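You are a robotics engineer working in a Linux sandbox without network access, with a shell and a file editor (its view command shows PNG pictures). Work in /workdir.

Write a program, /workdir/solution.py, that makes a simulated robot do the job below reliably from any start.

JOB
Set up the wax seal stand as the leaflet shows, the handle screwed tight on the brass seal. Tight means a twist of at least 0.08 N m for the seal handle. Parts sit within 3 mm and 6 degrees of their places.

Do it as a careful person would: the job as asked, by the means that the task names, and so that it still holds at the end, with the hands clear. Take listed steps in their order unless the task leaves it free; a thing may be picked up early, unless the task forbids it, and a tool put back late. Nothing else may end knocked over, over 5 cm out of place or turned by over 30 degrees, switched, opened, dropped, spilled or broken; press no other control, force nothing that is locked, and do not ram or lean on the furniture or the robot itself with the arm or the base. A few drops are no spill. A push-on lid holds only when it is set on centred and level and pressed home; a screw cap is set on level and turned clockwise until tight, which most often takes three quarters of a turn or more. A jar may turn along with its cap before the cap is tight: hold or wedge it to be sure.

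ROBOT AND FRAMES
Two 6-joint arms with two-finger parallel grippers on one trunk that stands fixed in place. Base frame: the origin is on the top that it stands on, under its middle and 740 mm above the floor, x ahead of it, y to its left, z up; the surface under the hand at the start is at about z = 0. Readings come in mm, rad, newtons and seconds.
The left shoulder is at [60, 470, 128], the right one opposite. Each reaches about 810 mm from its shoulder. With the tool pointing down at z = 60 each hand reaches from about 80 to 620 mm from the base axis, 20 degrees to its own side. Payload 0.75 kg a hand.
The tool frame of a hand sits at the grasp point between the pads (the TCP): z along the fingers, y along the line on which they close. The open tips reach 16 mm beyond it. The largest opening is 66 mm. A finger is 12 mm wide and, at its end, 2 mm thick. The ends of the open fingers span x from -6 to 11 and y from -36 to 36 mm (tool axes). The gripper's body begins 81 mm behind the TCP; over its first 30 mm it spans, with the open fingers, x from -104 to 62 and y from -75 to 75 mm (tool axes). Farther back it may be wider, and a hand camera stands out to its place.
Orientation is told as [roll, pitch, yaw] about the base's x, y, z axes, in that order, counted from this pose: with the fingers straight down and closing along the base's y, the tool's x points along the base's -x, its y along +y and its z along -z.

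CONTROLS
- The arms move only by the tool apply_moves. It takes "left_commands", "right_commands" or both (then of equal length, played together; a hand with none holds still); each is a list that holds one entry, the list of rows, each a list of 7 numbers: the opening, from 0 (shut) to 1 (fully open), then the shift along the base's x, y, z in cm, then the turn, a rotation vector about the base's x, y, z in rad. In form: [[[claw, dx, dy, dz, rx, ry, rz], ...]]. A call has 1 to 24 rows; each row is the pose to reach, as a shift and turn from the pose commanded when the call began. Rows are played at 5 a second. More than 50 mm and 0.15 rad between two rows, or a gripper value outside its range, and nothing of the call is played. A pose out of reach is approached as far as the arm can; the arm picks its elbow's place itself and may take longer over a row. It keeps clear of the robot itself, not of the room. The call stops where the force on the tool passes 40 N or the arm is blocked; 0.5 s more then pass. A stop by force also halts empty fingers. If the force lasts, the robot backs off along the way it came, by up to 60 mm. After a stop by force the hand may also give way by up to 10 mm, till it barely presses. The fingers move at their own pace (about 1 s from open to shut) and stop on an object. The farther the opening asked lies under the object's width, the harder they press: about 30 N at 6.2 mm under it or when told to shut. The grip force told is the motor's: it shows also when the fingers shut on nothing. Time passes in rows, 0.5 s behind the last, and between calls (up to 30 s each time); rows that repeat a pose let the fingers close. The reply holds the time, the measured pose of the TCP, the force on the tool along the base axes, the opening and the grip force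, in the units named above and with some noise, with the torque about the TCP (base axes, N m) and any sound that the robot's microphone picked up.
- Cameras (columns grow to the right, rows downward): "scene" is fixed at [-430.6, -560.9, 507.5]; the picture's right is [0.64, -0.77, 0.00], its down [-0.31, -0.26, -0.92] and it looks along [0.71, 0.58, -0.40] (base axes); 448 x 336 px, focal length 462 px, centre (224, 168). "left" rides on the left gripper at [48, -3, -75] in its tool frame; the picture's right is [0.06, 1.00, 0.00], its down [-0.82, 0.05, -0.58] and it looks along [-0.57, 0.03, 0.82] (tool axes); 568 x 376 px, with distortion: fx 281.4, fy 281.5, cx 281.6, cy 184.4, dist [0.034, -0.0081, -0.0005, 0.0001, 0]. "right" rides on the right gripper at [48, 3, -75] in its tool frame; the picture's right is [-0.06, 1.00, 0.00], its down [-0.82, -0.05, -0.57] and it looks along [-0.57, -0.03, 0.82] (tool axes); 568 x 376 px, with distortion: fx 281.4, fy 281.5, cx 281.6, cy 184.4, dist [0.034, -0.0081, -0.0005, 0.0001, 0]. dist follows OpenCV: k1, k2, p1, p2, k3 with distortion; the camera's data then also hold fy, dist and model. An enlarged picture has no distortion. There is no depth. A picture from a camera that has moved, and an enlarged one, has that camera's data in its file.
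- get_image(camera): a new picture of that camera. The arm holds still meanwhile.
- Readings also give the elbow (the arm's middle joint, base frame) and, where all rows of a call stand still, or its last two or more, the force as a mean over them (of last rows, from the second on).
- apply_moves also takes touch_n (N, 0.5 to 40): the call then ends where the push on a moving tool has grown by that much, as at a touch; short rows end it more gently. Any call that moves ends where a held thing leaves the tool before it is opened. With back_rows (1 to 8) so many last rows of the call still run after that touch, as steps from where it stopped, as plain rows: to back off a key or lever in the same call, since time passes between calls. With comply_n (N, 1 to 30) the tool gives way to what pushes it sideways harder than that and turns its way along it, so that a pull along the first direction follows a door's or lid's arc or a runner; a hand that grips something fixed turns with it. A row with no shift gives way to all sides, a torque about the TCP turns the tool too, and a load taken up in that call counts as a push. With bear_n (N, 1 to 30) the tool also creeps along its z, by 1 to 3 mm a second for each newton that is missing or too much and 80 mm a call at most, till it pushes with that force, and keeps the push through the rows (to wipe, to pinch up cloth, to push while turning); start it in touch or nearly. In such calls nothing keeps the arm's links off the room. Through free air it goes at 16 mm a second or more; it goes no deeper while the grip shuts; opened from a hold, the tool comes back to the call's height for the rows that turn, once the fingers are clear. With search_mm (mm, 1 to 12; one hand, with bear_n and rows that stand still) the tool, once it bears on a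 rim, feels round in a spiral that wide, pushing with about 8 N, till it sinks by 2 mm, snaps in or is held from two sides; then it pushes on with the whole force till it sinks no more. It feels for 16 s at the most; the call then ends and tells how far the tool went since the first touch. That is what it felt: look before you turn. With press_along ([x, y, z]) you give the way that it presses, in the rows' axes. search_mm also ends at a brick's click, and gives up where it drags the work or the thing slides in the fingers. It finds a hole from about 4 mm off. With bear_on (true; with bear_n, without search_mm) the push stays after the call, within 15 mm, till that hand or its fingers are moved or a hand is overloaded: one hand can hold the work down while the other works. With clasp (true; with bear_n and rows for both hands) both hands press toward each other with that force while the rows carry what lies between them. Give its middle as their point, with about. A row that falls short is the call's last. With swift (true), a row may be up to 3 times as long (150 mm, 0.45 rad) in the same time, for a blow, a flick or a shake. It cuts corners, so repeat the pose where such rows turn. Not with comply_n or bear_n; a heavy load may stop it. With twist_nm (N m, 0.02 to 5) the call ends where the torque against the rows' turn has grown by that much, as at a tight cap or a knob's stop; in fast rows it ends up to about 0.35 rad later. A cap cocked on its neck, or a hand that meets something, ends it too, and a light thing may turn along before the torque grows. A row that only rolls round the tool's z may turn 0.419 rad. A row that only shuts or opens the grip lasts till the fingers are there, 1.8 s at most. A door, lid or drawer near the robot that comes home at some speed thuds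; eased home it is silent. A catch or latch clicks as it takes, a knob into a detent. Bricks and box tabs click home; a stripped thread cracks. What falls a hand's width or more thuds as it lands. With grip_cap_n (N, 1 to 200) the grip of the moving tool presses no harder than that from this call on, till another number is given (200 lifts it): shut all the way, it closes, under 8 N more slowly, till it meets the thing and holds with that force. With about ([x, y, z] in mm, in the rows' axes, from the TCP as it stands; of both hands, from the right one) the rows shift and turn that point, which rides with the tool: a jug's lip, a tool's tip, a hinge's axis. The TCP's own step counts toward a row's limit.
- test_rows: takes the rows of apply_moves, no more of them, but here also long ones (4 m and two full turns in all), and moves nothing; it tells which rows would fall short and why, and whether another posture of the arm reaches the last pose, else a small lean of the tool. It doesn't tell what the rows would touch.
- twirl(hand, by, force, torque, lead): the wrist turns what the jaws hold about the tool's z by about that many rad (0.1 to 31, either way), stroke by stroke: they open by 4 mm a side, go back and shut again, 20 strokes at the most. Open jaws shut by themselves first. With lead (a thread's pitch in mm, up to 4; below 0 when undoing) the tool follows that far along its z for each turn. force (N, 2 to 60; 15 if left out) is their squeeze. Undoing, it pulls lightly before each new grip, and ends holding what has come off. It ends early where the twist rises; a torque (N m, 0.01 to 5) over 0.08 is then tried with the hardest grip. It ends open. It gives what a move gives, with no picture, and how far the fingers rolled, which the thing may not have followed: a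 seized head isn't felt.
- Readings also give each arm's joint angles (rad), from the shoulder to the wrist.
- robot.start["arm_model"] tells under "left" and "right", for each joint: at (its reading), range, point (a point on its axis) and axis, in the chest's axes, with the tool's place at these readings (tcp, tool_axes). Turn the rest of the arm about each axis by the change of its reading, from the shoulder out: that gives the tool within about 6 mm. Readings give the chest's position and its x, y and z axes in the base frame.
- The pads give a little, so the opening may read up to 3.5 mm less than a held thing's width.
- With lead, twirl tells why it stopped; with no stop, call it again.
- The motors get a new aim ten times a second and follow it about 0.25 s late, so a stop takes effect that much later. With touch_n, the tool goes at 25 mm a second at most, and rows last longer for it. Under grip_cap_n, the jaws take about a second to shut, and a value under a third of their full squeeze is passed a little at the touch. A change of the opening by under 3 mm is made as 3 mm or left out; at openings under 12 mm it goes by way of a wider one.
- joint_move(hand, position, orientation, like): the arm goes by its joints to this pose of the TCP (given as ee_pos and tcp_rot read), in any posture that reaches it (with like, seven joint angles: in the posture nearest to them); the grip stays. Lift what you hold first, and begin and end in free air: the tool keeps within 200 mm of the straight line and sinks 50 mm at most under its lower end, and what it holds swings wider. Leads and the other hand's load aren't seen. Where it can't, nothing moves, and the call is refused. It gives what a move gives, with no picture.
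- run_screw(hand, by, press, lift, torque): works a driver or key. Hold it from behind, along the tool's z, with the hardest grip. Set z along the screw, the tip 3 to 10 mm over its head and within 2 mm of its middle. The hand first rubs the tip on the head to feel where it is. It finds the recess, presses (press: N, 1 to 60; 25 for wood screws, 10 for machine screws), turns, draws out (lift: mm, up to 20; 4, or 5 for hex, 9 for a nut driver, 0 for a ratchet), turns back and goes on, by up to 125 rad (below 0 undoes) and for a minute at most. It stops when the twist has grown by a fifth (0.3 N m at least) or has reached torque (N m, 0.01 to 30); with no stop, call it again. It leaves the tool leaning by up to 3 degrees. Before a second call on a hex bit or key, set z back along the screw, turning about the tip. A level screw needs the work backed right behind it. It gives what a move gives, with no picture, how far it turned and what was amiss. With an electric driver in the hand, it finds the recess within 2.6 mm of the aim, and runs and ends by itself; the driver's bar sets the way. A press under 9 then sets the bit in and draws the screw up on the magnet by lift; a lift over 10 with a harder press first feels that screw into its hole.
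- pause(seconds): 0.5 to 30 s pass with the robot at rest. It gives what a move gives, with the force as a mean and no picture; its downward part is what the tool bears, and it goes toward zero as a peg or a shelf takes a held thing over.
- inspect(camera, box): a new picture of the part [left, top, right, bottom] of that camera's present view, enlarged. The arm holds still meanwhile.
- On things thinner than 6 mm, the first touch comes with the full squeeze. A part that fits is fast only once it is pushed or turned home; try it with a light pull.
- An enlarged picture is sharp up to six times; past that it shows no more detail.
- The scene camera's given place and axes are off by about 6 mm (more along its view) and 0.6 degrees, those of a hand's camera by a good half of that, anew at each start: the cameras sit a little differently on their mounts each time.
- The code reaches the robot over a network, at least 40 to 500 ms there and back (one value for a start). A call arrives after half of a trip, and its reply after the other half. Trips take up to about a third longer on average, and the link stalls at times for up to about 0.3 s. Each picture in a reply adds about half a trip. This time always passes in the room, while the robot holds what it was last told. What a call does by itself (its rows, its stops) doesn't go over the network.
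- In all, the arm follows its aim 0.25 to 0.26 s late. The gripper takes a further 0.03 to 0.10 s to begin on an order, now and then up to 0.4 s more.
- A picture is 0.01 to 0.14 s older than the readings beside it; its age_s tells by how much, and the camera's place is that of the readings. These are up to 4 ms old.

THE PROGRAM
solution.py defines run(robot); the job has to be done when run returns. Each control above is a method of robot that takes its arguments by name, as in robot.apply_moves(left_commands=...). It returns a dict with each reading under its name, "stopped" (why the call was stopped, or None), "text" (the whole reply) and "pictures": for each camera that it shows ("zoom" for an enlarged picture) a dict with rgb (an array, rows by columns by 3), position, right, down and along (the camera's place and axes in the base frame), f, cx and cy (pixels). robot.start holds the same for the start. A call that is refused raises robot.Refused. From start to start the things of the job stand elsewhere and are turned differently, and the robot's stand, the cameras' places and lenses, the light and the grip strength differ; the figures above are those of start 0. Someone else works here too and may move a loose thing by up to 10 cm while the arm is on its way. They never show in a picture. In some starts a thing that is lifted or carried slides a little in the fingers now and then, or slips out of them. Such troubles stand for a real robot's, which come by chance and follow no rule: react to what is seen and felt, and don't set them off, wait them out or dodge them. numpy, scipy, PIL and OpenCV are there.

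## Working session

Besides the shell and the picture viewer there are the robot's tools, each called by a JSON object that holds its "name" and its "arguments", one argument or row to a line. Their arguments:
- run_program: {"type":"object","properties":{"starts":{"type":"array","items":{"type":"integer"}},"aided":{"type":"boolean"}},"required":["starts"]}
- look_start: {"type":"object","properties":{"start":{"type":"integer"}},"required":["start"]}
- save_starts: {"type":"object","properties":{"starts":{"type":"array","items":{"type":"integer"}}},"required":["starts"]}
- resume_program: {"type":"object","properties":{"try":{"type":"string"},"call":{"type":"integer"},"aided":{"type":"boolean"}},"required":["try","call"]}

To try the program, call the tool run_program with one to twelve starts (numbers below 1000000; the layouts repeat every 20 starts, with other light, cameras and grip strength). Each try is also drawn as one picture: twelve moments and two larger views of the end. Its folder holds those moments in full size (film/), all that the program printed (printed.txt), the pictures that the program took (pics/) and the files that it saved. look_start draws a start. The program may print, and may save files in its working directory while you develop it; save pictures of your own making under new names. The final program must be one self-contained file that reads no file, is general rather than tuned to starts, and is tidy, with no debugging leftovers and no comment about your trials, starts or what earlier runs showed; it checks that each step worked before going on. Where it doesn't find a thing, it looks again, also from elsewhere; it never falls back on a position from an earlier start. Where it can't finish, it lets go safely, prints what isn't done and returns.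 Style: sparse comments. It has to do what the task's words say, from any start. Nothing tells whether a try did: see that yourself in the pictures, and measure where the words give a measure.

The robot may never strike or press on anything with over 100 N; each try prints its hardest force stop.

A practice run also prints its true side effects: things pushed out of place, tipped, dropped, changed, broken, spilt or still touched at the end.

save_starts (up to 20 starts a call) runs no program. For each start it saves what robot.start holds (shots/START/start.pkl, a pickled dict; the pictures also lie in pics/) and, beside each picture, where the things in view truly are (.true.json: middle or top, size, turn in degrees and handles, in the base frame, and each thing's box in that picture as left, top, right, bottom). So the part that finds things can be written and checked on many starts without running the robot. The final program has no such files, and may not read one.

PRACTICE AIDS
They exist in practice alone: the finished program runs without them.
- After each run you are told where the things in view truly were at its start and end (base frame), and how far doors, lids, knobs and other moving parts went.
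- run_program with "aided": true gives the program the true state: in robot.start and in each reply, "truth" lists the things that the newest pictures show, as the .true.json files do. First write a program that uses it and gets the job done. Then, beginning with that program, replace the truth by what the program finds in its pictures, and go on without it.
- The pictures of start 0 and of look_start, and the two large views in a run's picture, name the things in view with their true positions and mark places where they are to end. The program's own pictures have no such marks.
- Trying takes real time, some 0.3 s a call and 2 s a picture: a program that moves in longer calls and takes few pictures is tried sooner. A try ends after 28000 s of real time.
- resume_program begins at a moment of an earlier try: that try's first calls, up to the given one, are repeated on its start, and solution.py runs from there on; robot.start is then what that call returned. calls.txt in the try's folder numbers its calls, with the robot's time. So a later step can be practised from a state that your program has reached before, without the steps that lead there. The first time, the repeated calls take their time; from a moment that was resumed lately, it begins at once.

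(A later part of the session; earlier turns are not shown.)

View /workdir/runs/009_start0/film.png

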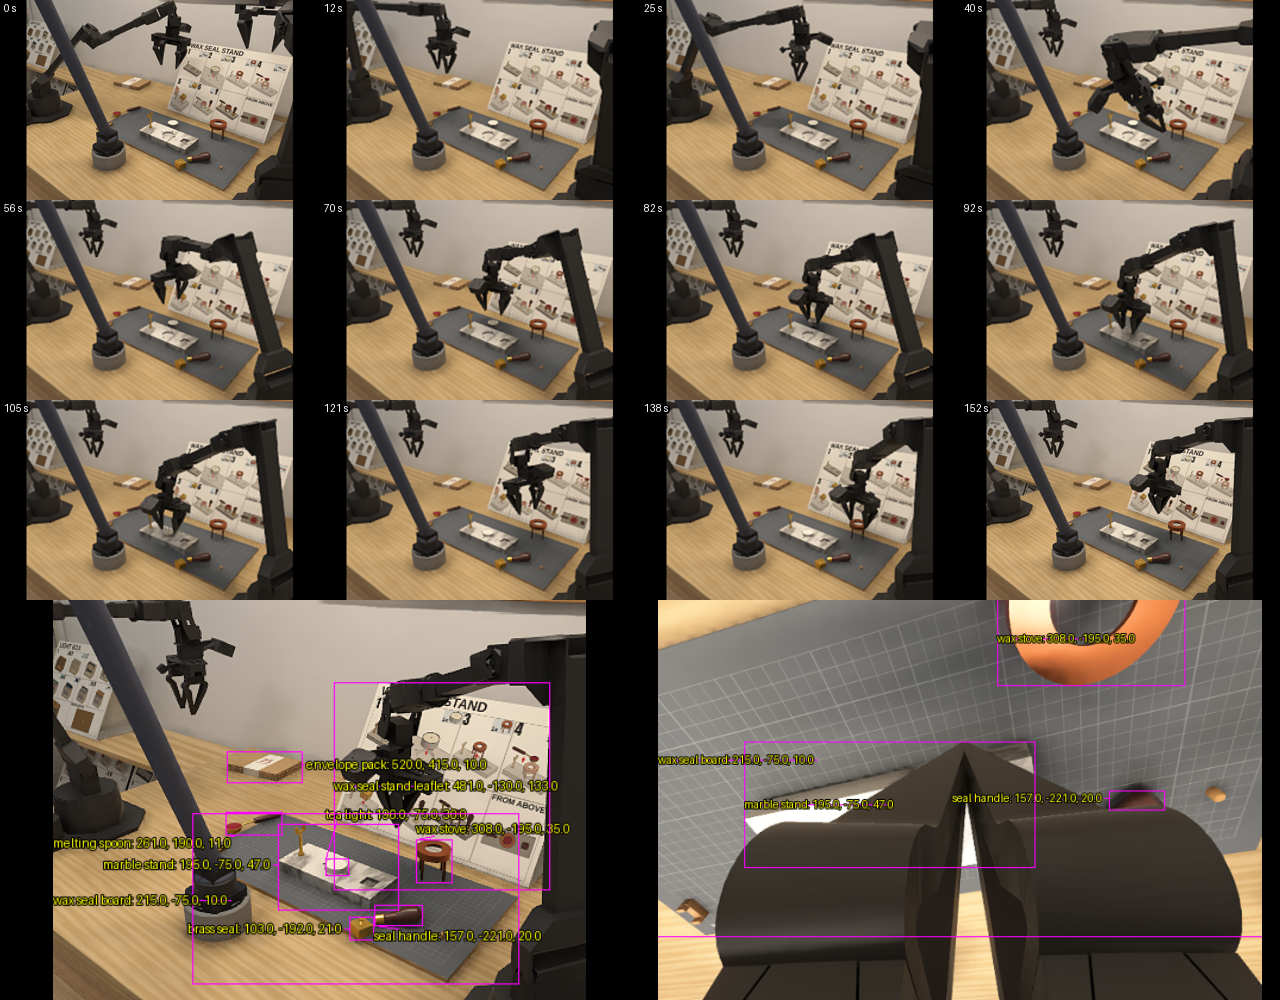

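```bash
cd /workdir && cat mk.sh && wc -l src/* && cat src/a_head.py src/b_view.py
```

```text
#!/bin/sh
cd /workdir; cat src/a_head.py src/b_view.py src/c_arm.py src/d_parts.py src/e_room.py src/f_job.py "$@" > solution.py; python3 -c "import solution" 
   89 src/a_head.py
  208 src/b_view.py
  235 src/c_arm.py
  236 src/d_parts.py
   64 src/dev_collect.py
   24 src/dev_fric.py
   40 src/dev_geo.py
   76 src/e_room.py
  339 src/f_job.py
   61 src/z_log.py
 1372 total
"""Sets up the wax seal stand: tea light, stove, spoon, brass seal, screwed-on handle.

All geometry is in mm in the stand's frame: the origin lies on the table under the round
pocket and y points to the spoon's fork. The hand cameras find their true pose from the
mat's grid, and these fixes calibrate the arms as the job goes on.
"""
import copy
from functools import cached_property

import cv2
import numpy as np
from scipy.optimize import least_squares
from scipy.spatial.transform import Rotation

X, Y, Z = np.eye(3)
DEG = np.pi / 180
DOWN = np.diag([-1.0, 1.0, -1.0])

MAT_Z = 8.0
MAT_MID = np.array([20.0, 0.0])
MAT_HALF = np.array([120.0, 260.0])
BOLD_LINES = np.array([4, 1])
STAND_Z = 30.0
POCKET_Z = 23.0
STAND_HALF = np.array([40.0, 96.0])


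class Trouble(Exception):
    """A step did not work."""


def norm(v):
    return np.linalg.norm(v, axis=-1)


def unit(v):
    return v / np.maximum(norm(v), 1e-9)[..., None]


def rot(v):
    v = np.array(v, float)
    return Rotation.from_rotvec(v.reshape(-1, 3)).as_matrix().reshape(v.shape + (3,))


def rotvec(R):
    return Rotation.from_matrix(R.reshape(-1, 3, 3).copy()).as_rotvec().reshape(R.shape[:-1])


def angle(a, b):
    return np.arccos(np.clip((unit(a) * unit(b)).sum(-1), -1, 1))


def facing(yaw, lean=0.0):
    """Tool axes with the camera looking toward yaw; lean tips its view toward the vertical."""
    return rot(Z * yaw) @ rot(Y * lean) @ DOWN


class Pose:
    """A rigid pose, or an array of them."""

    def __init__(self, p=(0, 0, 0), R=np.eye(3)):
        self.p, self.R = np.array(p, float), np.array(R, float)

    def __matmul__(self, other):
        return Pose(self.p + (self.R @ other.p[..., None])[..., 0], self.R @ other.R)

    def __getitem__(self, i):
        return Pose(self.p[i], self.R[i])

    def __call__(self, points):
        return points @ np.swapaxes(self.R, -1, -2) + self.p[..., None, :]

    def inv(self):
        Rt = np.swapaxes(self.R, -1, -2)
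        return Pose(-(Rt @ self.p[..., None])[..., 0], Rt)

    def moved(self, shift=(0, 0, 0), turn=(0, 0, 0)):
        return Pose(self.p + shift, rot(turn) @ self.R)

    def to(self, other):
        """Shift and rotation vector that lead to the other pose."""
        turn = rotvec(other.R @ np.swapaxes(self.R, -1, -2))
        return np.concatenate([other.p - self.p, turn], -1)

    @staticmethod
    def stack(poses):
        return Pose([a.p for a in poses], [a.R for a in poses])



GREY, PALE, WOOD, GOLD, COPPER, BROWN, WAX, DARK = range(8)
# Each colour as a line in the plane of log(red / green) and log(green / blue).
HUES = np.array([[[-0.04, -0.04], [0.06, 0.06]], [[0, 0.02], [0.08, 0.13]], [[0.14, 0.27], [0.26, 0.45]],
                 [[0.02, 0.5], [0.36, 1.05]], [[0.45, 0.42], [0.8, 0.78]], [[0.22, 0.06], [0.58, 0.23]],
                 [[0.6, 0.01], [1.4, -0.22]]], np.float32)
class View:
    """One picture with its camera. `hidden` marks what the fingers cover."""

    def __init__(self, pic):
        self.rgb = np.asarray(pic["rgb"], np.float32)
        self.h, self.w = self.rgb.shape[:2]
        self.f = pic["f"]
        self.K = np.array([[self.f, 0, pic["cx"] - 0.5], [0, pic.get("fy", self.f), pic["cy"] - 0.5], [0, 0, 1]])
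        self.dist = np.array(pic.get("dist", np.zeros(5)), float)
        u, _, vt = np.linalg.svd(np.array([pic["right"], pic["down"], pic["along"]]).T)
        self.cam = Pose(pic["position"], u @ vt)
        self.hidden = np.zeros((self.h, self.w), np.uint8)
        self.fixed = False
        self.grey = np.ones(3)

    @cached_property
    def colours(self):
        """How far each pixel belongs to each of the HUES."""
        log = np.log((cv2.GaussianBlur(self.rgb, (0, 0), 0.8) + 4) / self.grey).astype(np.float32)
        hue = np.stack([log[..., 0] - log[..., 1], log[..., 1] - log[..., 2]], -1)
        near = []
        for a, b in HUES:
            t = np.clip((hue - a) @ (b - a) / ((b - a) @ (b - a)), 0, 1)
            near.append(1 / (1 + (norm(hue - a - t[..., None] * (b - a)) / 0.05) ** 4))
        near = np.stack(near, -1)
        bright = np.clip((log.mean(2) - np.log(np.percentile(self.rgb, 97))) / 0.15 + 3.3, 0, 1)
        near[..., PALE] *= bright
        near[..., GREY] *= 1 - bright
        near /= near.sum(-1, keepdims=True) + 0.003
        near[..., GOLD] = np.maximum(near[..., GOLD], 0.4 * (self.rgb[..., :2].min(2) > 246))
        dark = np.clip((50 - self.rgb.max(2)) / 20 + 0.5, 0, 1)[..., None]
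        return np.concatenate([near * (1 - 0.5 * dark), dark], -1).astype(np.float32)

    @cached_property
    def tones(self):
        """The picture with its contrasts evened out, for finding edges."""
        root = np.sqrt(cv2.GaussianBlur(self.rgb, (0, 0), 0.7) + 8)
        return 2 * root - root.mean(2, keepdims=True)

    def within(self, frame):
        view = copy.copy(self)
        view.cam = frame.inv() @ self.cam
        return view

    def project(self, points):
        c = (points - self.cam.p) @ self.cam.R
        depth = np.maximum(c[..., 2], 1.0)
        x, y = c[..., 0] / depth, c[..., 1] / depth
        k1, k2, p1, p2 = self.dist[:4]
        r2 = np.minimum(x * x + y * y, 3)
        g = 1 + k1 * r2 + k2 * r2 * r2
        u = x * g + 2 * p1 * x * y + p2 * (r2 + 2 * x * x)
        v = y * g + 2 * p2 * x * y + p1 * (r2 + 2 * y * y)
        return np.stack([u, v], -1) * np.diag(self.K)[:2] + self.K[:2, 2]

    def rays(self, uv):
        xy = cv2.undistortPoints(np.array(uv, float).reshape(-1, 1, 2), self.K, self.dist)
        return np.c_[xy.reshape(-1, 2), np.ones(len(xy))]

    def on_level(self, uv, z):
        d = self.rays(uv) @ self.cam.R.T
        return self.cam.p + d * ((z - self.cam.p[2]) / np.minimum(d[:, 2], -1e-3))[:, None]

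    def pick(self, image, uv):
        u = np.clip(uv[..., 0] + 0.5, 0, self.w - 1).astype(int)
        return image[np.clip(uv[..., 1] + 0.5, 0, self.h - 1).astype(int), u]

    def sample(self, image, uv):
        u, v = np.clip(uv[..., 0], 0, self.w - 1.001), np.clip(uv[..., 1], 0, self.h - 1.001)
        i, j = v.astype(int), u.astype(int)
        a, b = (v - i)[..., None], (u - j)[..., None]
        return ((1 - a) * ((1 - b) * image[i, j] + b * image[i, j + 1])
                + a * ((1 - b) * image[i + 1, j] + b * image[i + 1, j + 1]))

    def shows(self, uv):
        inside = (uv > 2).all(-1) & (uv < [self.w - 3, self.h - 3]).all(-1)
        return inside & (self.pick(self.hidden, uv) == 0)

    def cover(self, points, margin):
        hull = cv2.convexHull(np.clip(self.project(points), -5000, 5000).astype(np.int32))
        cv2.fillConvexPoly(self.hidden, hull, 1)
        cv2.polylines(self.hidden, [hull], True, 1, 2 * margin + 1)


def grid_lines(view, anywhere):
    """Pixels on thin bright lines of a grey ground: place, direction across, strength."""
    g = cv2.GaussianBlur(np.log(view.rgb.mean(2) + 12), (0, 0), 1.3)
    gy, gx = np.gradient(g)
    gxy, gxx = np.gradient(gx)
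    gyy = np.gradient(gy)[0]
    spread = np.hypot((gxx - gyy) / 2, gxy)
    peak = spread - (gxx + gyy) / 2
    a = np.arctan2(-2 * gxy, gyy - gxx) / 2
    off = (gx * np.cos(a) + gy * np.sin(a)) / np.maximum(peak, 1e-9)
    calm = cv2.dilate(np.hypot(gx, gy), np.ones((7, 7), np.uint8)) < 0.09
    soft = cv2.GaussianBlur(view.rgb, (0, 0), 1.5)
    grey = (np.ptp(soft, axis=2) < 0.36 * soft.max(2)) & (soft.mean(2) > 25)
    line = (np.abs(off) < 0.6) & (peak > 0.0015) & (np.abs(2 * spread - peak) < 0.45 * peak)
    v, u = np.nonzero(line & calm & grey)
    if len(u) == 0:
        return np.zeros((0, 2)), np.zeros((0, 2)), np.zeros(0)
    across = np.c_[np.cos(a[v, u]), np.sin(a[v, u])]
    uv = np.c_[u, v] + across * off[v, u, None]
    ground = view.on_level(uv, MAT_Z)
    ray = ground - view.cam.p
    keep = view.shows(uv) & (-10 * view.f * ray[:, 2] > 6.5 * norm(ray) ** 2)
    if not anywhere:
        keep &= (np.abs(ground[:, :2] - MAT_MID) < MAT_HALF - 8).all(1)
        for level in (ground, view.on_level(uv, STAND_Z)):
            keep &= (np.abs(level[:, :2]) > STAND_HALF + 1).any(1)
    return uv[keep], across[keep], peak[v, u][keep]


def fit_grid(rays, planes, weight, cam, turn_sd, height_span):
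    """Camera pose, up to whole cells, that lays the line pixels on the 10 mm grid."""
    R = cam.R
    for tol in (0.15, 0.1, 0.07, 0.05, 0.05):
        n = planes @ R.T
        crossing = (np.abs(n[:, 1]) > np.abs(n[:, 0])).astype(int)
        along = np.eye(3)[1 - crossing]
        miss, J = (n * along).sum(1), np.cross(n, along)
        w = weight / (1 + (miss / tol) ** 2) ** 2 / 0.15 ** 2
        pull = (J.T * w) @ miss + rotvec(R @ cam.R.T) / turn_sd ** 2
        R = rot(-np.linalg.solve((J.T * w) @ J + np.eye(3) / turn_sd ** 2, pull)) @ R
    weight = weight * (np.abs(miss) < 0.15)
    rows, height = np.arange(len(rays)), cam.p[2] - MAT_Z
    d = rays @ R.T
    slope = d[:, :2] / -d[:, 2:]
    far = norm(slope - np.median(slope, 0)) * height
    heights = height + np.arange(-height_span, height_span + 0.1, 0.5)
    wave = np.exp(0.2j * np.pi * heights[:, None] * slope[rows, crossing]) * weight / (1 + (far / 70) ** 2)
    wave = np.stack([wave[:, crossing == k].sum(1) for k in (0, 1)], 1)
    best = np.argmax(np.abs(wave).sum(1))
    p = np.r_[-np.angle(wave[best]) / (0.2 * np.pi), heights[best] + MAT_Z]
    p[:2] += 10 * np.round((cam.p[:2] - p[:2]) / 10)
    for reach, tol in ((50, 2), (70, 1.5), (100, 1.2), (150, 1), (300, 0.7), (300, 0.5), (300, 0.4)):
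        d = rays @ R.T
        d *= ((MAT_Z - p[2]) / d[:, 2])[:, None]
        at = (p + d)[rows, crossing]
        miss = (at + 5) % 10 - 5
        g = np.eye(3)[crossing] - np.outer(d[rows, crossing] / d[:, 2], Z)
        J = np.c_[g, np.cross(d, g)]
        w = weight / (1 + (miss / tol) ** 2) ** 2 / (1 + (far / reach) ** 4) / norm(g) ** 2
        info = (J.T * w) @ J + np.diag([0.01] * 3 + [1000] * 3)
        step = np.linalg.solve(info, -(J.T * w) @ miss)
        p, R = p + step[:3], rot(step[3:]) @ R
    good = (np.abs(miss) < 0.6) & (weight > 0)
    share = min((weight * good)[crossing == k].sum() / (weight[crossing == k].sum() + 12) for k in (0, 1))
    return share, Pose(p, R), np.linalg.inv(info) * 0.5, good, crossing, np.round(at / 10).astype(int)


def fix_on_mat(view, rough, anywhere=False):
    """True camera pose and its covariance from the mat's grid, or None."""
    uv, across, strength = grid_lines(view, anywhere)
    if len(uv) < 150:
        return None
    rays = view.rays(uv)
    planes = unit(np.cross(rays, view.rays(uv + across[:, ::-1] * [1, -1])))
    weight = np.minimum(strength / np.percentile(strength, 80), 1)
    tries = [np.zeros(3)] + ([0.04 * X, -0.04 * X, 0.04 * Y, -0.04 * Y] if rough else [])
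    turn_sd, span = (0.04, 25) if rough else (0.004, 5)
    fits = [fit_grid(rays, planes, weight, view.cam.moved(turn=t), turn_sd, span) for t in tries]
    share, cam, cov, good, crossing, number = max(fits, key=lambda fit: fit[0])
    if share < 0.6:
        return None
    if rough:
        for k in (0, 1):
            sets = [strength[good & (crossing == k) & (number % 5 == j)] for j in range(5)]
            bold = np.array([s.sum() / (len(s) + 3) for s in sets])
            if bold.max() < 1.2 * np.sort(bold)[-2]:
                return None
            cam.p[k] += 10 * (BOLD_LINES[k] - bold.argmax())
            cam.p[k] += 50 * np.round((view.cam.p[k] - cam.p[k]) / 50)
    elif norm(cam.p - view.cam.p) > 4 or norm(view.cam.to(cam)[3:]) > 1.5 * DEG:
        return None
    return cam, cov




def mat_colour(view, otherwise):
    """The colour cast of the picture, from the grey of the mat."""
    cells = np.mgrid[-90:131:8, -250:251:8].reshape(2, -1).T
    cells = cells[(np.abs(cells) > STAND_HALF + 20).any(1)]
    uv = view.project(np.c_[cells, np.full(len(cells), MAT_Z)])
    rgb = view.pick(view.rgb, uv[view.shows(uv)]) + 4
    rgb = rgb[np.ptp(rgb, axis=1) < 0.3 * rgb.max(1)]
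    return np.median(rgb / rgb.mean(1, keepdims=True), 0) * [1.015, 1, 0.985] if len(rgb) > 40 else otherwise


def stand_offset(view):
    """Where the stand's origin lies, in whole 50 mm squares, in a view that is fixed on the grid only."""
    cells = np.mgrid[-125:170:10, -295:300:10].reshape(2, -1).T
    kind = (np.abs(cells - MAT_MID) < MAT_HALF).all(1) * 1 + (np.abs(cells) < STAND_HALF).all(1)
    offsets = np.mgrid[0:551:50, -350:351:50, 0:1].reshape(3, -1).T
    uv = view.project(np.c_[cells, np.array([0, MAT_Z, STAND_Z])[kind]] + offsets[:, None])
    soft = cv2.GaussianBlur(view.rgb, (0, 0), 2)
    log = np.log(soft / np.median(view.pick(soft, grid_lines(view, True)[0]), 0) + 0.02)
    seen = np.where(log[..., 0] - log[..., 2] > 0.28, 0, np.where(log.mean(2) > 0.35, 2, 1))
    score = (np.where(view.pick(seen, uv) == kind, 1, -1) * view.shows(uv) * np.where(kind == 2, 3, 1)).sum(1)
    second, best = np.argsort(score)[-2:]
    return offsets[best] if score[best] > max(score[second] + 40, 250) else None
```

```bash
cd /workdir && cat src/c_arm.py
```

```text
JOINTS = [0, 1, 3, 4, 5, 6]
# Joint offsets, sag of the joints, camera mount (shift, turn), base (shift, yaw).
CAL_MEAN = np.r_[np.zeros(6), np.array([0, 0, 0.3, -0.8, -0.7, 0]) * DEG, np.zeros(10)]
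CAL_SD = np.r_[np.array([1.5, 1, 1, 3, 2, 3, 0.01, 0.4, 0.8, 0.7, 0.5, 0.01]) * DEG,
               [3.5] * 3, [0.35 * DEG] * 3, 15, 15, 0.5, 1.5 * DEG]
PLAY = np.array([0.18, 0.9, 0.4, 0.2, 0.3, 0.2]) * DEG
FULL_OPENING = 66.0
# Cuts through a finger: z, x from, x to, y from, y to (y counted from the pad's face).
FINGER = np.array([[16, -1.6, 8.4, 0, 1.5], [8, -2.9, 10, 0, 5], [0, -4.3, 11.6, 0, 8.6], [-12, -6.3, 13.9, 0, 14],
                   [-25, -9, 17, 0, 20], [-42, -13, 21, 0, 28], [-60, -18, 28, 0, 28]])
# The gripper's body as balls: x, y, z, radius.
BODY = np.array([[-6, y, -95, 36] for y in (-58, -29, 0, 29, 58)]
                + [[50, 0, -86, 20], [-92, 0, -120, 42], [-55, 0, -125, 28], [0, 0, -150, 50], [0, 0, -200, 50]], float)


def finger_points(width, cuts=FINGER):
    one = np.array([[x, y, c[0]] for c in cuts for x in (c[1], (c[1] + c[2]) / 2, c[2]) for y in c[3:]])
    return [(one + Y * width / 2) * [1, side, 1] for side in (1, -1)]


class Arm:
    """One arm: calibrated kinematics, its camera, and moves that allow for joint friction."""

    def __init__(self, robot, side):
        self.robot, self.side = robot, side
        self.sign = 1 if side == "left" else -1
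        start = robot.start
        model = start["arm_model"][side]
        chest = Pose(start["chest position"], np.array(start["chest axes"]).T)
        self.q_ref = np.array(model["at"])[JOINTS]
        self.points = chest(np.array(model["point"])[JOINTS])
        self.axes = unit(np.array(model["axis"])[JOINTS]) @ chest.R.T
        self.limits = np.array(model["range"])[JOINTS]
        self.tool_ref = chest @ Pose(model["tcp"], rot(rotvec(np.array(model["tool_axes"]).T)))
        self.cal, self.cal_mean, self.cal_sd = CAL_MEAN.copy(), CAL_MEAN.copy(), CAL_SD.copy()
        self.fixes, self.grey = [], np.ones(3)
        self.lag, self.play = np.zeros(6), PLAY.copy()
        self.opening = FULL_OPENING
        self.read(start)
        self.mount = self.chain(self.q)[0].inv() @ View(start["pictures"][side]).cam

    def chain(self, q):
        """Uncalibrated tool pose with the joints' axes and places, in the base frame."""
        turns = rot(self.axes * (q - self.q_ref)[..., None])
        frame = Pose(np.zeros(q.shape[:-1] + (3,)), np.broadcast_to(np.eye(3), q.shape[:-1] + (3, 3)))
        axes, points = [], []
        for j, at in enumerate(self.points):
            axes.append(frame.R @ self.axes[j])
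            points.append(frame.R @ at + frame.p)
            frame = frame @ Pose(at - turns[..., j, :, :] @ at, turns[..., j, :, :])
        return frame @ self.tool_ref, np.stack(axes, -2), np.stack(points, -2)

    def joints_for(self, pose, q, steps=25):
        for _ in range(steps):
            tool, axes, points = self.chain(q)
            miss = tool.to(pose) * [1, 1, 1, 200, 200, 200]
            if np.abs(miss).max() < 0.005:
                break
            Jt = np.concatenate([np.cross(axes, tool.p[..., None, :] - points), 200 * axes], -1)
            step = np.linalg.solve(Jt @ np.swapaxes(Jt, -1, -2) + 20 * np.eye(6), Jt @ miss[..., None])[..., 0]
            q = q + step / np.maximum(np.abs(step).max(-1, keepdims=True) / 0.6, 1)
        return q, norm(miss) < 0.5

    def errors(self, q, cal):
        tool, axes, points = self.chain(q)
        hand, forearm = (tool.p + points[..., 4, :]) / 2, (points[..., 2, :] + points[..., 4, :]) / 2
        mass = np.stack([forearm] * 2 + [hand] * 4, -2)
        return cal[:6] + cal[6:12] * (axes * np.cross(mass - points, -Z)).sum(-1) / 300

    def base(self, cal=None):
        cal = self.cal if cal is None else cal
        return Pose(cal[18:21], rot(Z * cal[21]))

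    def camera_mount(self, cal=None):
        cal = self.cal if cal is None else cal
        return Pose(cal[12:15], rot(cal[15:18])) @ self.mount

    def tool(self, q=None, cal=None):
        """True pose of the TCP."""
        q, cal = self.q if q is None else q, self.cal if cal is None else cal
        return self.base(cal) @ self.chain(q + self.errors(q, cal))[0]

    def solve(self, pose, near=None):
        """Joint readings that give the true pose, and whether the arm can take them."""
        pose = self.base().inv() @ pose
        if near is None:
            wrist = pose.p - 200 * pose.R[..., 2] - self.points[0]
            q = np.zeros(pose.p.shape[:-1] + (6,)) + [0, 0.4, 1.3, 0, 1.4, 0]
            q[..., 0] = np.arctan2(wrist[..., 1], wrist[..., 0]) * self.axes[0, 2]
            tool, axes, _ = self.chain(q)
            q[..., 5] = (tool.to(pose)[..., 3:] * axes[..., 5, :]).sum(-1)
        else:
            q = np.zeros(pose.p.shape[:-1] + (6,)) + near
        q, ok = self.joints_for(pose, q)
        q = q - self.errors(q - self.cal[:6], self.cal)
        if near is None:
            q[..., 5] = (q[..., 5] + np.pi) % (2 * np.pi) - np.pi
        ok &= ((q > self.limits[:, 0] + 0.07) & (q < self.limits[:, 1] - 0.07)).all(-1)
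        return q, ok & (q[..., 2] > 0.5) & (q[..., 4] > 0.2) & (np.abs(q[..., 3]) < 2)

    def calibrate(self):
        qs = np.array([fix[0] for fix in self.fixes])
        cams = Pose.stack([fix[1] for fix in self.fixes])
        white = []
        for age, (_, _, cov) in enumerate(self.fixes[::-1]):
            slack = np.array([0.3] * 3 + [0.07 * DEG] * 3) * (0.3, 0.6, 1, 1.5)[min(age, 3)]
            white.insert(0, np.linalg.cholesky(np.linalg.inv(cov + np.diag(slack ** 2))).T)
        white = np.array(white)

        def misfit(x):
            cal = self.cal_mean + x * self.cal_sd
            miss = (white @ cams.to(self.tool(qs, cal) @ self.camera_mount(cal))[..., None])[..., 0]
            return np.r_[(miss / (1 + (norm(miss) / 6) ** 2)[:, None] ** 0.25).ravel(), x]

        x = least_squares(misfit, (self.cal - self.cal_mean) / self.cal_sd, max_nfev=10).x
        self.cal = self.cal_mean + x * self.cal_sd

    def look(self, box=None):
        if box is None:
            view = View(self.robot.get_image(camera=self.side)["pictures"][self.side])
        else:
            view = View(self.robot.inspect(camera=self.side, box=box)["pictures"]["zoom"])
        view.q = self.q = self.joints_for(view.cam @ self.mount.inv(), self.q)[0]
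        view.width, view.grey = self.width, self.grey
        self.place_view(view)
        return view

    def place_view(self, view):
        view.tool = self.tool(view.q)
        view.cam = view.tool @ self.camera_mount()
        view.hidden[:] = 0
        margin = 9 if self.cal_sd[12] > 1 else 1
        for piece in finger_points(view.width, FINGER[:6]):
            view.cover(view.tool(piece), int(margin * view.f / 90))

    def fix(self, view):
        """Calibrates the arm with the view, if that shows enough of the mat."""
        fix = fix_on_mat(view, False) if len(self.fixes) > 2 else None
        fix = fix or fix_on_mat(view, True)
        if fix and len(self.fixes) > 2 and norm(fix[0].p - view.cam.p) > 12:
            fix = None
        if fix:
            self.fixes = self.fixes[-39:] + [(view.q, *fix)]
            self.calibrate()
            self.place_view(view)
            view.fixed = True
            view.grey = self.grey = 0.6 * self.grey + 0.4 * mat_colour(view, self.grey)
        return view

    def find_fingers(self, views):
        """Corrects the camera's place on the hand by where the open fingertips show."""
        views = [view.within(view.tool) for view in views]
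        for view in views:
            view.cam, view.hidden = self.camera_mount(), np.zeros_like(view.hidden)
        tips, share = FINGERTIPS.fit(views, Pose(), [3, 3, 3, 0.001, 0.001, 0.001], (5, 4, 3, 2, 1.4, 1, 0.7, 0.5))
        if share > 0.4:
            self.cal[12:15] = self.cal_mean[12:15] = self.cal[12:15] - tips.p
            self.cal_sd[12:15] = 0.15
            self.calibrate()
        return share > 0.4

    def zoom(self, view, points):
        """An enlarged picture of these points, from where the view was taken."""
        uv, size = view.project(points), np.array([view.w, view.h])
        half = size * np.clip((np.ptp(uv, axis=0) / size).max() / 2 + 0.04, 0.09, 0.5)
        middle = np.clip((uv.min(0) + uv.max(0)) / 2, half, size - half)
        return self.look([int(edge) for edge in np.r_[middle - half, middle + half]])

    def read(self, reply):
        side = self.side
        axes = Rotation.from_euler("xyz", reply[side + "_tcp_rot"]).as_matrix() @ DOWN
        rough = np.array(reply[side + "_joint angles"])[JOINTS]
        self.q = self.joints_for(Pose(reply[side + "_ee_pos"], axes), rough)[0]
        self.width = reply[side + "_grip_width"]
        self.force = np.array(reply[side + "_ft_force"])
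        self.reply = reply

    def send(self, start, poses, **options):
        rows = [[self.opening / FULL_OPENING, *(step[:3] / 10), *step[3:]] for step in map(start.to, poses)]
        rows = [[float(value) for value in row] for row in rows]
        self.read(self.robot.apply_moves(**{self.side + "_commands": [rows]}, **options))
        return self.reply["stopped"]

    def follow(self, path, pace=30.0, **options):
        """Runs through joint waypoints, leading each joint by its play. Returns why it stopped."""
        q0, lag0 = self.q.copy(), self.lag.copy()
        aims, lag, last = [q0 + lag0], lag0, q0
        for q in path:
            lag = np.clip(lag + 10 * (q - last), -self.play, self.play)
            a, b = self.chain(np.array([aims[-1], q + lag]))[0], q + lag
            step = a[0].to(a[1])
            count = int(max(norm(step[:3]) / pace, norm(step[3:]) / 0.13, np.abs(b - aims[-1]).max() / 0.13)) + 1
            aims += list(np.linspace(aims[-1], b, count + 1)[1:])
            last = q
        poses = self.chain(np.array(aims + [aims[-1]]))[0]
        stopped = None
        for i in range(0, len(aims), 24):
            stopped = self.send(poses[i], [poses[k] for k in range(i + 1, min(i + 24, len(aims)) + 1)], **options)
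            if stopped:
                self.lag = np.zeros(6)
                return stopped
        went = self.q - q0
        behind = aims[-1] - self.q
        sliding = (np.abs(went) > 0.4 * DEG) & (went * lag > 0)
        turned = sliding & (lag * lag0 < -0.9 * self.play ** 2) & (np.abs(went) < 15 * DEG)
        if len(path) == 1 and not options:
            seen = np.clip(np.abs(behind - lag0) / 2, 0.5 * PLAY, 2 * PLAY)
            self.play = np.where(turned, 0.6 * self.play + 0.4 * seen, self.play)
        self.lag = np.where(sliding, np.sign(lag) * self.play, np.clip(behind, -self.play, self.play))
        return None

    def straight(self, pose, pace=20.0, **options):
        here = self.tool()
        step = here.to(pose)
        count = int(max(norm(step[:3]) / 20, norm(step[3:]) / 0.12)) + 1
        path, q = [], self.q
        for k in range(1, count + 1):
            q, _ = self.solve(here.moved(step[:3] * k / count, step[3:] * k / count), q)
            path.append(q)
        if norm(self.tool(q).to(pose)[:3]) > 3:
            raise Trouble("a pose is out of reach")
        return self.follow(path, pace, **options)

    def settle(self, pose, tolerance, tries=4):
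        """Corrects the tool's place until it lies within the tolerances along x, y and z."""
        for _ in range(tries):
            if (np.abs(self.tool().to(pose)[:3]) < tolerance).all():
                break
            self.straight(pose)

    def grip(self, opening, **options):
        self.opening = float(np.clip(opening, 0, FULL_OPENING))
        return self.send(Pose(), [Pose()] * 2, **options)
```

```bash
cd /workdir && cat src/d_parts.py src/e_room.py
```

```text
# How far a part may lie from a guess: shifts in mm, turns in rad.
LOOSE = [10, 10, 4, 0.15, 0.15, 0.3]


def ring(radius, z, at=(0, 0), count=32):
    a = np.arange(count) * 2 * np.pi / count
    return np.c_[at[0] + radius * np.cos(a), at[1] + radius * np.sin(a), np.full(count, float(z))]


def turned(*profile, at=(0, 0), count=32):
    return np.concatenate([ring(radius, z, at, count) for radius, z in profile])


def square(half, z):
    return np.array([[half, half, z], [-half, half, z], [-half, -half, z], [half, -half, z]], float)


def outward(loop):
    normals = unit((np.roll(loop, -1, 0) - loop)[:, ::-1] * [1, -1])
    return normals * np.sign(((loop - loop.mean(0)) * normals).sum())


def beyond(uv, loop):
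    """How far the points lie outside a convex loop."""
    return ((uv[:, None] - loop) * outward(loop)).sum(-1).max(1)


def find_edges(view, uv, normals, colours, reach):
    """Offset along each normal to the likeliest edge, its clearness, and whether the colour ends there."""
    step = max(0.5, reach / 25)
    t = np.arange(-reach - 4 * step, reach + 4.1 * step, step)
    line = uv[:, None] + normals[:, None] * t[:, None]
    beside = normals[:, None, ::-1] * [1.5, -1.5]
    tones = sum(view.sample(view.tones, line + k * beside) for k in (-1, 0, 1)) / 3
    slope = norm(tones[:, 3:] - tones[:, :-3])
    own = np.take_along_axis(view.pick(view.colours, line), colours[:, None, None], 2)[..., 0]
    ends = cv2.blur(own[:, :-7] - own[:, 7:], (3, 1))
    left, here, right = slope[:, 1:-3], slope[:, 2:-2], slope[:, 3:-1]
    t = t[3:-4] + step / 2
    score = np.minimum(here, 1.5 + 0.1 * here) * (0.3 + np.maximum(ends, -0.2)) * np.exp(-1.5 * (t / reach) ** 2)
    score *= (here >= left) & (here >= right) & view.shows(line[:, 3:-4])
    best = np.arange(len(uv)), score.argmax(1)
    shift = 0.5 * (left - right)[best] / np.minimum((left - 2 * here + right)[best], -1e-6)
    return t[best[1]] + step * shift, np.minimum(here[best], 1) * (score[best] > 0), ends[best]


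def tilt(pose):
    return angle(pose.R[..., 2], Z)


def upright(pose, about):
    R = rot(unit(np.cross(pose.R[:, 2], Z)) * tilt(pose)) @ pose.R
    return Pose(pose.p + (pose.R - R) @ about, R)


class Shape:
    """Convex pieces and rims (closed lines that face up its z), each with the colour inside it."""

    def __init__(self, pieces, rims=(), counts=None, window=()):
        self.pieces, self.rims, self.counts, self.window = pieces, list(rims), counts, window
        self.points = np.concatenate([points for points, _ in pieces or rims])
        inner = [points + share * (np.roll(points, len(points) * k // 4, 0) - points)
                 for points, _ in pieces for share, k in ((0.25, 1), (0.5, 1), (0.75, 1), (0.3, 2), (0.5, 2))]
        self.body = np.concatenate([self.points] + inner)
        self.middle = (self.points.min(0) + self.points.max(0)) / 2

    def outline(self, view, pose, count=160):
        """Points of the shape on its outlines in the view, their normals there, and the colours inside."""
        loops = []
        for points, colour in self.pieces:
            uv = view.project(pose(points))
            hull = cv2.convexHull(uv.astype(np.float32), returnPoints=False)[:, 0]
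            loops.append((points[hull], uv[hull], colour))
        if (view.cam.p - pose(self.middle[None])[0]) @ pose.R[:, 2] > 20:
            loops += [(points, view.project(pose(points)), colour) for points, colour in self.rims]
        sides = [norm(np.roll(uv, -1, 0) - uv) + 1e-6 for _, uv, _ in loops]
        normals = [outward(uv) for _, uv, _ in loops]
        spacing, found = sum(side.sum() for side in sides) / count, []
        for k, (points, uv, colour) in enumerate(loops):
            ends = np.cumsum(sides[k])
            s = np.arange(spacing / 2, ends[-1], spacing)
            j = np.searchsorted(ends, s)
            back = ((ends[j] - s) / sides[k][j])[:, None]
            points = points[j] * back + np.roll(points, -1, 0)[j] * (1 - back)
            uv = view.project(pose(points))
            keep = view.shows(uv) if self.counts is None else view.shows(uv) & self.counts(points)
            if k < len(self.pieces):
                free = [beyond(uv, loop[1]) > 1 for loop in loops[:k] + loops[k + 1:len(self.pieces)]]
                through = [beyond(uv, view.project(pose(rim))) < -1.5 for rim in self.window]
                keep &= np.all(free, 0) | (np.all(through, 0) if through else False)
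            found.append(np.c_[points, normals[k][j], np.full(len(j), colour)][keep])
        found = np.concatenate(found)
        return found[:, :3], found[:, 3:5], found[:, 5].astype(int)

    def fit(self, views, guess, sd, reaches=(5, 4, 3, 2, 1.4, 1, 0.7), resting=False):
        """The pose that lays the outlines on the pictures' edges, and the share of them that it explains."""
        pose, hold = guess, np.diag(1 / np.array(sd, float) ** 2)
        start = guess(self.middle[None])[0]
        for reach in reaches:
            middle = pose(self.middle[None])[0]
            info, pull = hold.copy(), hold @ np.r_[start - middle, pose.to(guess)[3:]]
            hits = total = 0
            for view in views:
                points, normals, colours = self.outline(view, pose)
                if len(points) < 8:
                    continue
                points = pose(points)
                uv, scale = view.project(points), view.f / norm(middle - view.cam.p)
                pixels = max(reach * scale, 2)
                miss, clear, ends = find_edges(view, uv, normals, colours, pixels)
                g = np.stack([((view.project(points + 0.01 * e) - uv) * normals).sum(1) * 100 for e in np.eye(3)], 1)
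                J = np.c_[g, np.cross(points - middle, g)]
                w = clear * (0.5 + np.maximum(ends, 0)) / (1 + (2 * miss / pixels) ** 2) ** 2
                w /= 4 * (0.5 + (0.1 * pixels) ** 2 + (0.15 * scale) ** 2)
                info, pull = info + (J.T * w) @ J, pull + (J.T * w) @ miss
                hits += (clear * (0.6 + 0.4 * (ends > 0.25)) * (np.abs(miss) < 0.6 + 0.3 * scale)).sum()
                total += len(miss)
            if resting:
                points = pose(self.body)
                above = points[:, 2] - ground_level(points, 1.5) - self.foot
                k = above.argmin()
                J, w = np.r_[Z, np.cross(points[k] - middle, Z)], 4 / (1 + (above[k] / reach) ** 2) ** 2
                info, pull = info + w * np.outer(J, J), pull - w * J * above[k]
            step = np.linalg.solve(info, pull)
            pose = Pose(middle + step[:3], rot(step[3:])) @ Pose(pose.p - middle, pose.R)
        return pose, hits / (total + 20)


class Part(Shape):
    """A loose part, with the colour, radius and height of the blob by which it is spotted from afar."""

    def __init__(self, name, pieces, rims, blob, yaws, lying=None, foot=0.0, window=()):
        super().__init__(pieces, rims, window=window)
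        self.name, self.blob, self.yaws, self.lying, self.foot = name, blob, yaws, lying, foot

    def dropped(self, poses):
        points = poses(self.body)
        return poses.moved(np.multiply.outer(self.foot - (points[..., 2] - ground_level(points, 1.5)).min(-1), Z))

    def guesses(self, spot):
        """Poses in which it could lie with its blob over this spot."""
        poses = [Pose([*spot, 0], rot(Z * yaw * DEG)) for yaw in self.yaws]
        if self.lying:
            pitches = Pose(np.zeros((9, 3)), rot(np.outer(np.arange(-12, 21, 4) * DEG, Y)))
            poses = [self.dropped(pose @ pitches @ self.lying) for pose in poses]
            return [pose[pose(self.middle[None])[:, 0, 2].argmin()] for pose in poses]
        beyond = np.abs(spot - MAT_MID) - MAT_HALF
        k = beyond.argmax()
        if abs(beyond[k] - 3) < 12:
            tip = np.cross(Z, np.eye(3)[k] * np.sign(spot - MAT_MID)[k]) * 20 * DEG
            poses += [pose.moved(turn=tip) for pose in poses]
        return [self.dropped(pose) for pose in poses]

    def spots(self, views, count):
        """Places where the views show a blob of its colour and size."""
        colour, radius, height = self.blob
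        cells = np.moveaxis(np.mgrid[-250:171:2.5, -440:441:2.5], 0, -1)
        points = np.concatenate([cells, ground_level(cells)[..., None] + height], -1)
        sums, weights = np.zeros((2,) + cells.shape[:2])
        for view in views:
            uv, ray = view.project(points), points - view.cam.p
            w = view.shows(uv) * (ray[..., 2] / norm(ray)) ** 4 * (300 / np.maximum(norm(ray), 200)) ** 2
            sums, weights = sums + w * view.pick(view.colours[..., colour], uv), weights + w
        seen = sums / (weights + 0.05) * (np.abs(cells) > STAND_HALF).any(-1) ** (colour == PALE)
        r = norm(np.moveaxis(np.mgrid[-16:17, -16:17], 0, -1)) * 2.5
        inside, around = r <= radius, (r > radius + 3) & (r < radius + 11)
        score = cv2.filter2D(seen, -1, inside / inside.sum() - 1.5 * around / around.sum())
        peaks = (score >= cv2.dilate(score, np.ones((9, 9)))) & (score > 0.1)
        return cells[peaks][np.argsort(-score[peaks])[:count]]

    def tint(self, views, pose):
        """How well the colours within its outline agree."""
        sums = count = 0
        for view in views:
            for points, colour in self.pieces + self.rims[:1]:
                uv = view.project(pose(0.3 * points.mean(0) + 0.7 * points)[::max(len(points) // 12, 1)])
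                uv = uv[view.shows(uv)]
                sums, count = sums + view.pick(view.colours[..., colour], uv).sum(), count + len(uv)
        return sums / (count + 3)

    def shown(self, view, pose):
        return view.shows(view.project(pose(self.points))).mean()

    def best_views(self, views, pose, count):
        worth = [self.shown(view, pose) ** 2 * view.f / norm(view.cam.p - pose.p) for view in views]
        return [views[k] for k in np.argsort(worth)[::-1][:count] if worth[k] > 0.4 * max(worth)]

    def follow(self, views, guess, sd=LOOSE, reaches=(5, 4, 3, 2, 1.4, 1, 0.7), resting=True):
        pose, share = self.fit(views, guess, sd, reaches, resting)
        if resting and not self.lying:
            level = self.dropped(upright(pose, self.middle))
            borne = ground_level(level.p, 2) or not ground_level(level(self.points)).any()
            if borne and abs(level.p[2] - pose.p[2]) < 4 and tilt(pose) < 16 * DEG:
                flat = self.fit(views, level, [5, 5, 0.1, 0.002, 0.002, 0.2], (3, 2, 1.4, 1, 0.7))
                pose, share = flat if flat[1] > share - 0.12 else (pose, share)
        return pose, share * min(0.3 + 3 * self.tint(views, pose), 1)

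    def find(self, views):
        """Its likeliest pose in the views, or None, and the share of its outline that fits."""
        fits = [(None, 0)]
        for spot in self.spots(views, 4):
            guesses = self.guesses(spot)
            near = self.best_views(views, guesses[0], 3)
            guesses.sort(key=lambda pose: -self.tint(near, pose))
            fits += [self.follow(near, guess, LOOSE, (8, 6, 5, 4, 3, 2, 1.4, 1))
                     for guess in guesses[:3 if self.lying else None]]
            if max(share for _, share in fits) > 0.6:
                break
        return max(fits, key=lambda fit: fit[1])


LEGS = 25.5 * np.array([[1, 0], [0, 1], [-1, 0], [0, -1]])
SQUARE_POCKET = np.array([0, -68, 0])
TEA_LIGHT = Part("tea light", [(turned((19.05, 1), (19.05, 15.9)), PALE)], [(ring(19.1, 15.9), PALE)],
                 (PALE, 18, 16), [0], foot=1)
STOVE = Part("stove", [(turned((29.05, 41), (29.05, 53)), COPPER)]
             + [(turned((1.8, 0.2), (2.42, 1.2), (2.42, 41), at=at, count=12), COPPER) for at in LEGS],
             [(ring(29.05, 53), COPPER), (ring(15, 53), DARK)], (COPPER, 28, 53), range(0, 90, 15),
             window=[ring(15, 53), ring(15, 48)])
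SPOON = Part("spoon", [(turned((9.9, -12.8), (15.6, -6.4), (17.6, 0)), GOLD),
                       (turned((1.6, 19), (1.6, 45), count=12)[:, [2, 0, 1]], GOLD),
                       (turned((4.8, 45), (6.25, 49), (6.25, 101), (3.8, 105))[:, [2, 0, 1]], BROWN)],
             [(ring(15.8, 0), WAX)], (WAX, 15, 14), range(0, 360, 5), Pose())
SEAL = Part("seal", [(np.r_[square(12.05, 1), square(12.05, 17)], GOLD), (turned((4, 17), (4, 24), (3, 25)), GOLD)],
            [(square(12.05, 17), GOLD)], (GOLD, 13, 14), [0, 30, 60], foot=1)
HANDLE = Part("handle", [(turned((8, 0), (8, 12)), GOLD), (turned((8, 12), (7, 28.4)), BROWN),
                         (turned((7, 28.4), (13, 46), (13, 62), (7, 69)), BROWN)],
              [], (BROWN, 13, 13), range(0, 360, 10), Pose([-51, 0, 0], rot(Y * 90 * DEG)))
PARTS = [TEA_LIGHT, STOVE, SPOON, SEAL, HANDLE]
STAND_TOP = Shape([], [(ring(3.1, STAND_Z, at, 16), DARK) for at in LEGS]
                  + [(ring(19.65, STAND_Z), GREY), (square(12.5, STAND_Z) + SQUARE_POCKET, GREY),
                     (square(1, STAND_Z) * [*STAND_HALF, 1], PALE)])
FINGERTIPS = Shape([(points, DARK) for points in finger_points(FULL_OPENING, FINGER[[0, 3]])],
                   counts=lambda points: points[:, 2] > -6)
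class Block:
    """An obstacle: a box whose edges along its own z are rounded."""

    def __init__(self, middle, half, rounding=0.0, R=np.eye(3)):
        self.pose, self.half, self.rounding = Pose(middle, R), np.array(half, float), rounding

    def at(self, pose):
        pose = pose @ self.pose
        return Block(pose.p, self.half, self.rounding, pose.R)

    def distance(self, points):
        d = np.abs((points - self.pose.p) @ self.pose.R) - self.half
        flat = d[..., :2] + self.rounding
        side = norm(np.maximum(flat, 0)) + np.minimum(flat.max(-1), 0) - self.rounding
        return np.hypot(np.maximum(side, 0), np.maximum(d[..., 2], 0)) + np.minimum(np.maximum(side, d[..., 2]), 0)


def drum(middle, radius, half_length, R=np.eye(3)):
    return Block(middle, [radius, radius, half_length], radius, R)


GROUND = [Block([0, 0, -100], [2000, 2000, 100]), Block([*MAT_MID, 0], [*MAT_HALF, MAT_Z])]
STAND = Block([0, 0, 0], [*STAND_HALF, STAND_Z])
FORK = [drum([0, 78, 50], 5, 25), Block([0, 78, 80], [11, 4, 7])]
PEG_AND_REST = [drum([-28, -218, 9], 4.5, 10), Block([-56, 234, 10], [14, 5, 10])]
# The leaflet leans back from somewhere behind the mat; all that room is kept out of.
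LEAFLET = Block(np.array([160, 0, 0]) + rot(Y * 23 * DEG) @ [150, 0, 140], [150, 600, 170], R=rot(Y * 23 * DEG))
# The trunk, the shoulders and the room beyond them, in the base frame.
ROBOT = [drum([0, 0, 0], 55, 110), drum([-15, 0, 0], 35, 500), drum([60, 470, 0], 100, 150), drum([60, -470, 0], 100, 150),
         Block([0, -700, 0], [900, 160, 900]), Block([0, 700, 0], [900, 160, 900])]
LOW_PARTS = Block([0, 0, 0], [600, 600, 36])
BULK = {TEA_LIGHT: [drum([0, 0, 8], 19, 8)],
        STOVE: [drum([0, 0, 26.5], 29, 26.5)],
        SPOON: [drum([0, 0, -6], 17.6, 6.5), Block([30, 0, 0], [16, 2, 2]), drum([75, 0, 0], 6.3, 30, rot(Y * 90 * DEG))],
        SEAL: [Block([0, 0, 8.5], [12, 12, 8.5]), drum([0, 0, 21], 4, 4)],
        HANDLE: [drum([0, 0, 18], 8, 18), drum([0, 0, 52], 13, 17)]}


def ground_level(points, margin=0.0):
    return MAT_Z * (np.abs(points[..., :2] - MAT_MID) < MAT_HALF - margin).all(-1)


def gap(points, blocks):
    return np.min([block.distance(points) for block in blocks], axis=0)


def hand_balls(width):
    fingers = np.concatenate(finger_points(width))
    return np.r_[np.c_[fingers, np.zeros(len(fingers))], BODY]


def arm_balls(arm, q):
    """Middles of balls along the forearm and the hand, for keeping the arms apart."""
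    tool, _, joints = arm.chain(q)
    elbow, wrist = joints[..., 2, :], joints[..., 4, :]
    forearm = np.stack([elbow + (wrist - elbow) * k for k in (0, 0.25, 0.5, 0.75)], -2)
    return arm.base()(forearm), arm.base()(tool(np.r_[BODY[:, :3], [[0, 0, -45], [0, 0, -10]]]))


def clearance(arm, q, blocks, width, other=None, load=None):
    """Least gap between the arm (with a load of points in the tool's frame) and its surroundings."""
    balls = hand_balls(width)
    if load is not None:
        balls = np.r_[balls, np.c_[load, np.zeros(len(load))]]
    least = (gap(arm.tool(q)(balls[:, :3]), blocks) - balls[:, 3]).min(-1)
    forearm, hand = arm_balls(arm, q)
    least = np.minimum(least, gap(forearm, blocks).min(-1) - 45)
    # An elbow that leans out past its own base may meet a wall.
    elbow = arm.chain(q)[2][..., 2, :]
    least = np.minimum(least, 55 - arm.sign * (elbow[..., 1] - arm.points[1, 1]))
    if other is not None:
        mine, theirs = np.concatenate([forearm, hand], -2), np.concatenate(arm_balls(other, other.q))
        least = np.minimum(least, norm(mine[..., None, :] - theirs).min((-1, -2)) - 100)
    return least
```

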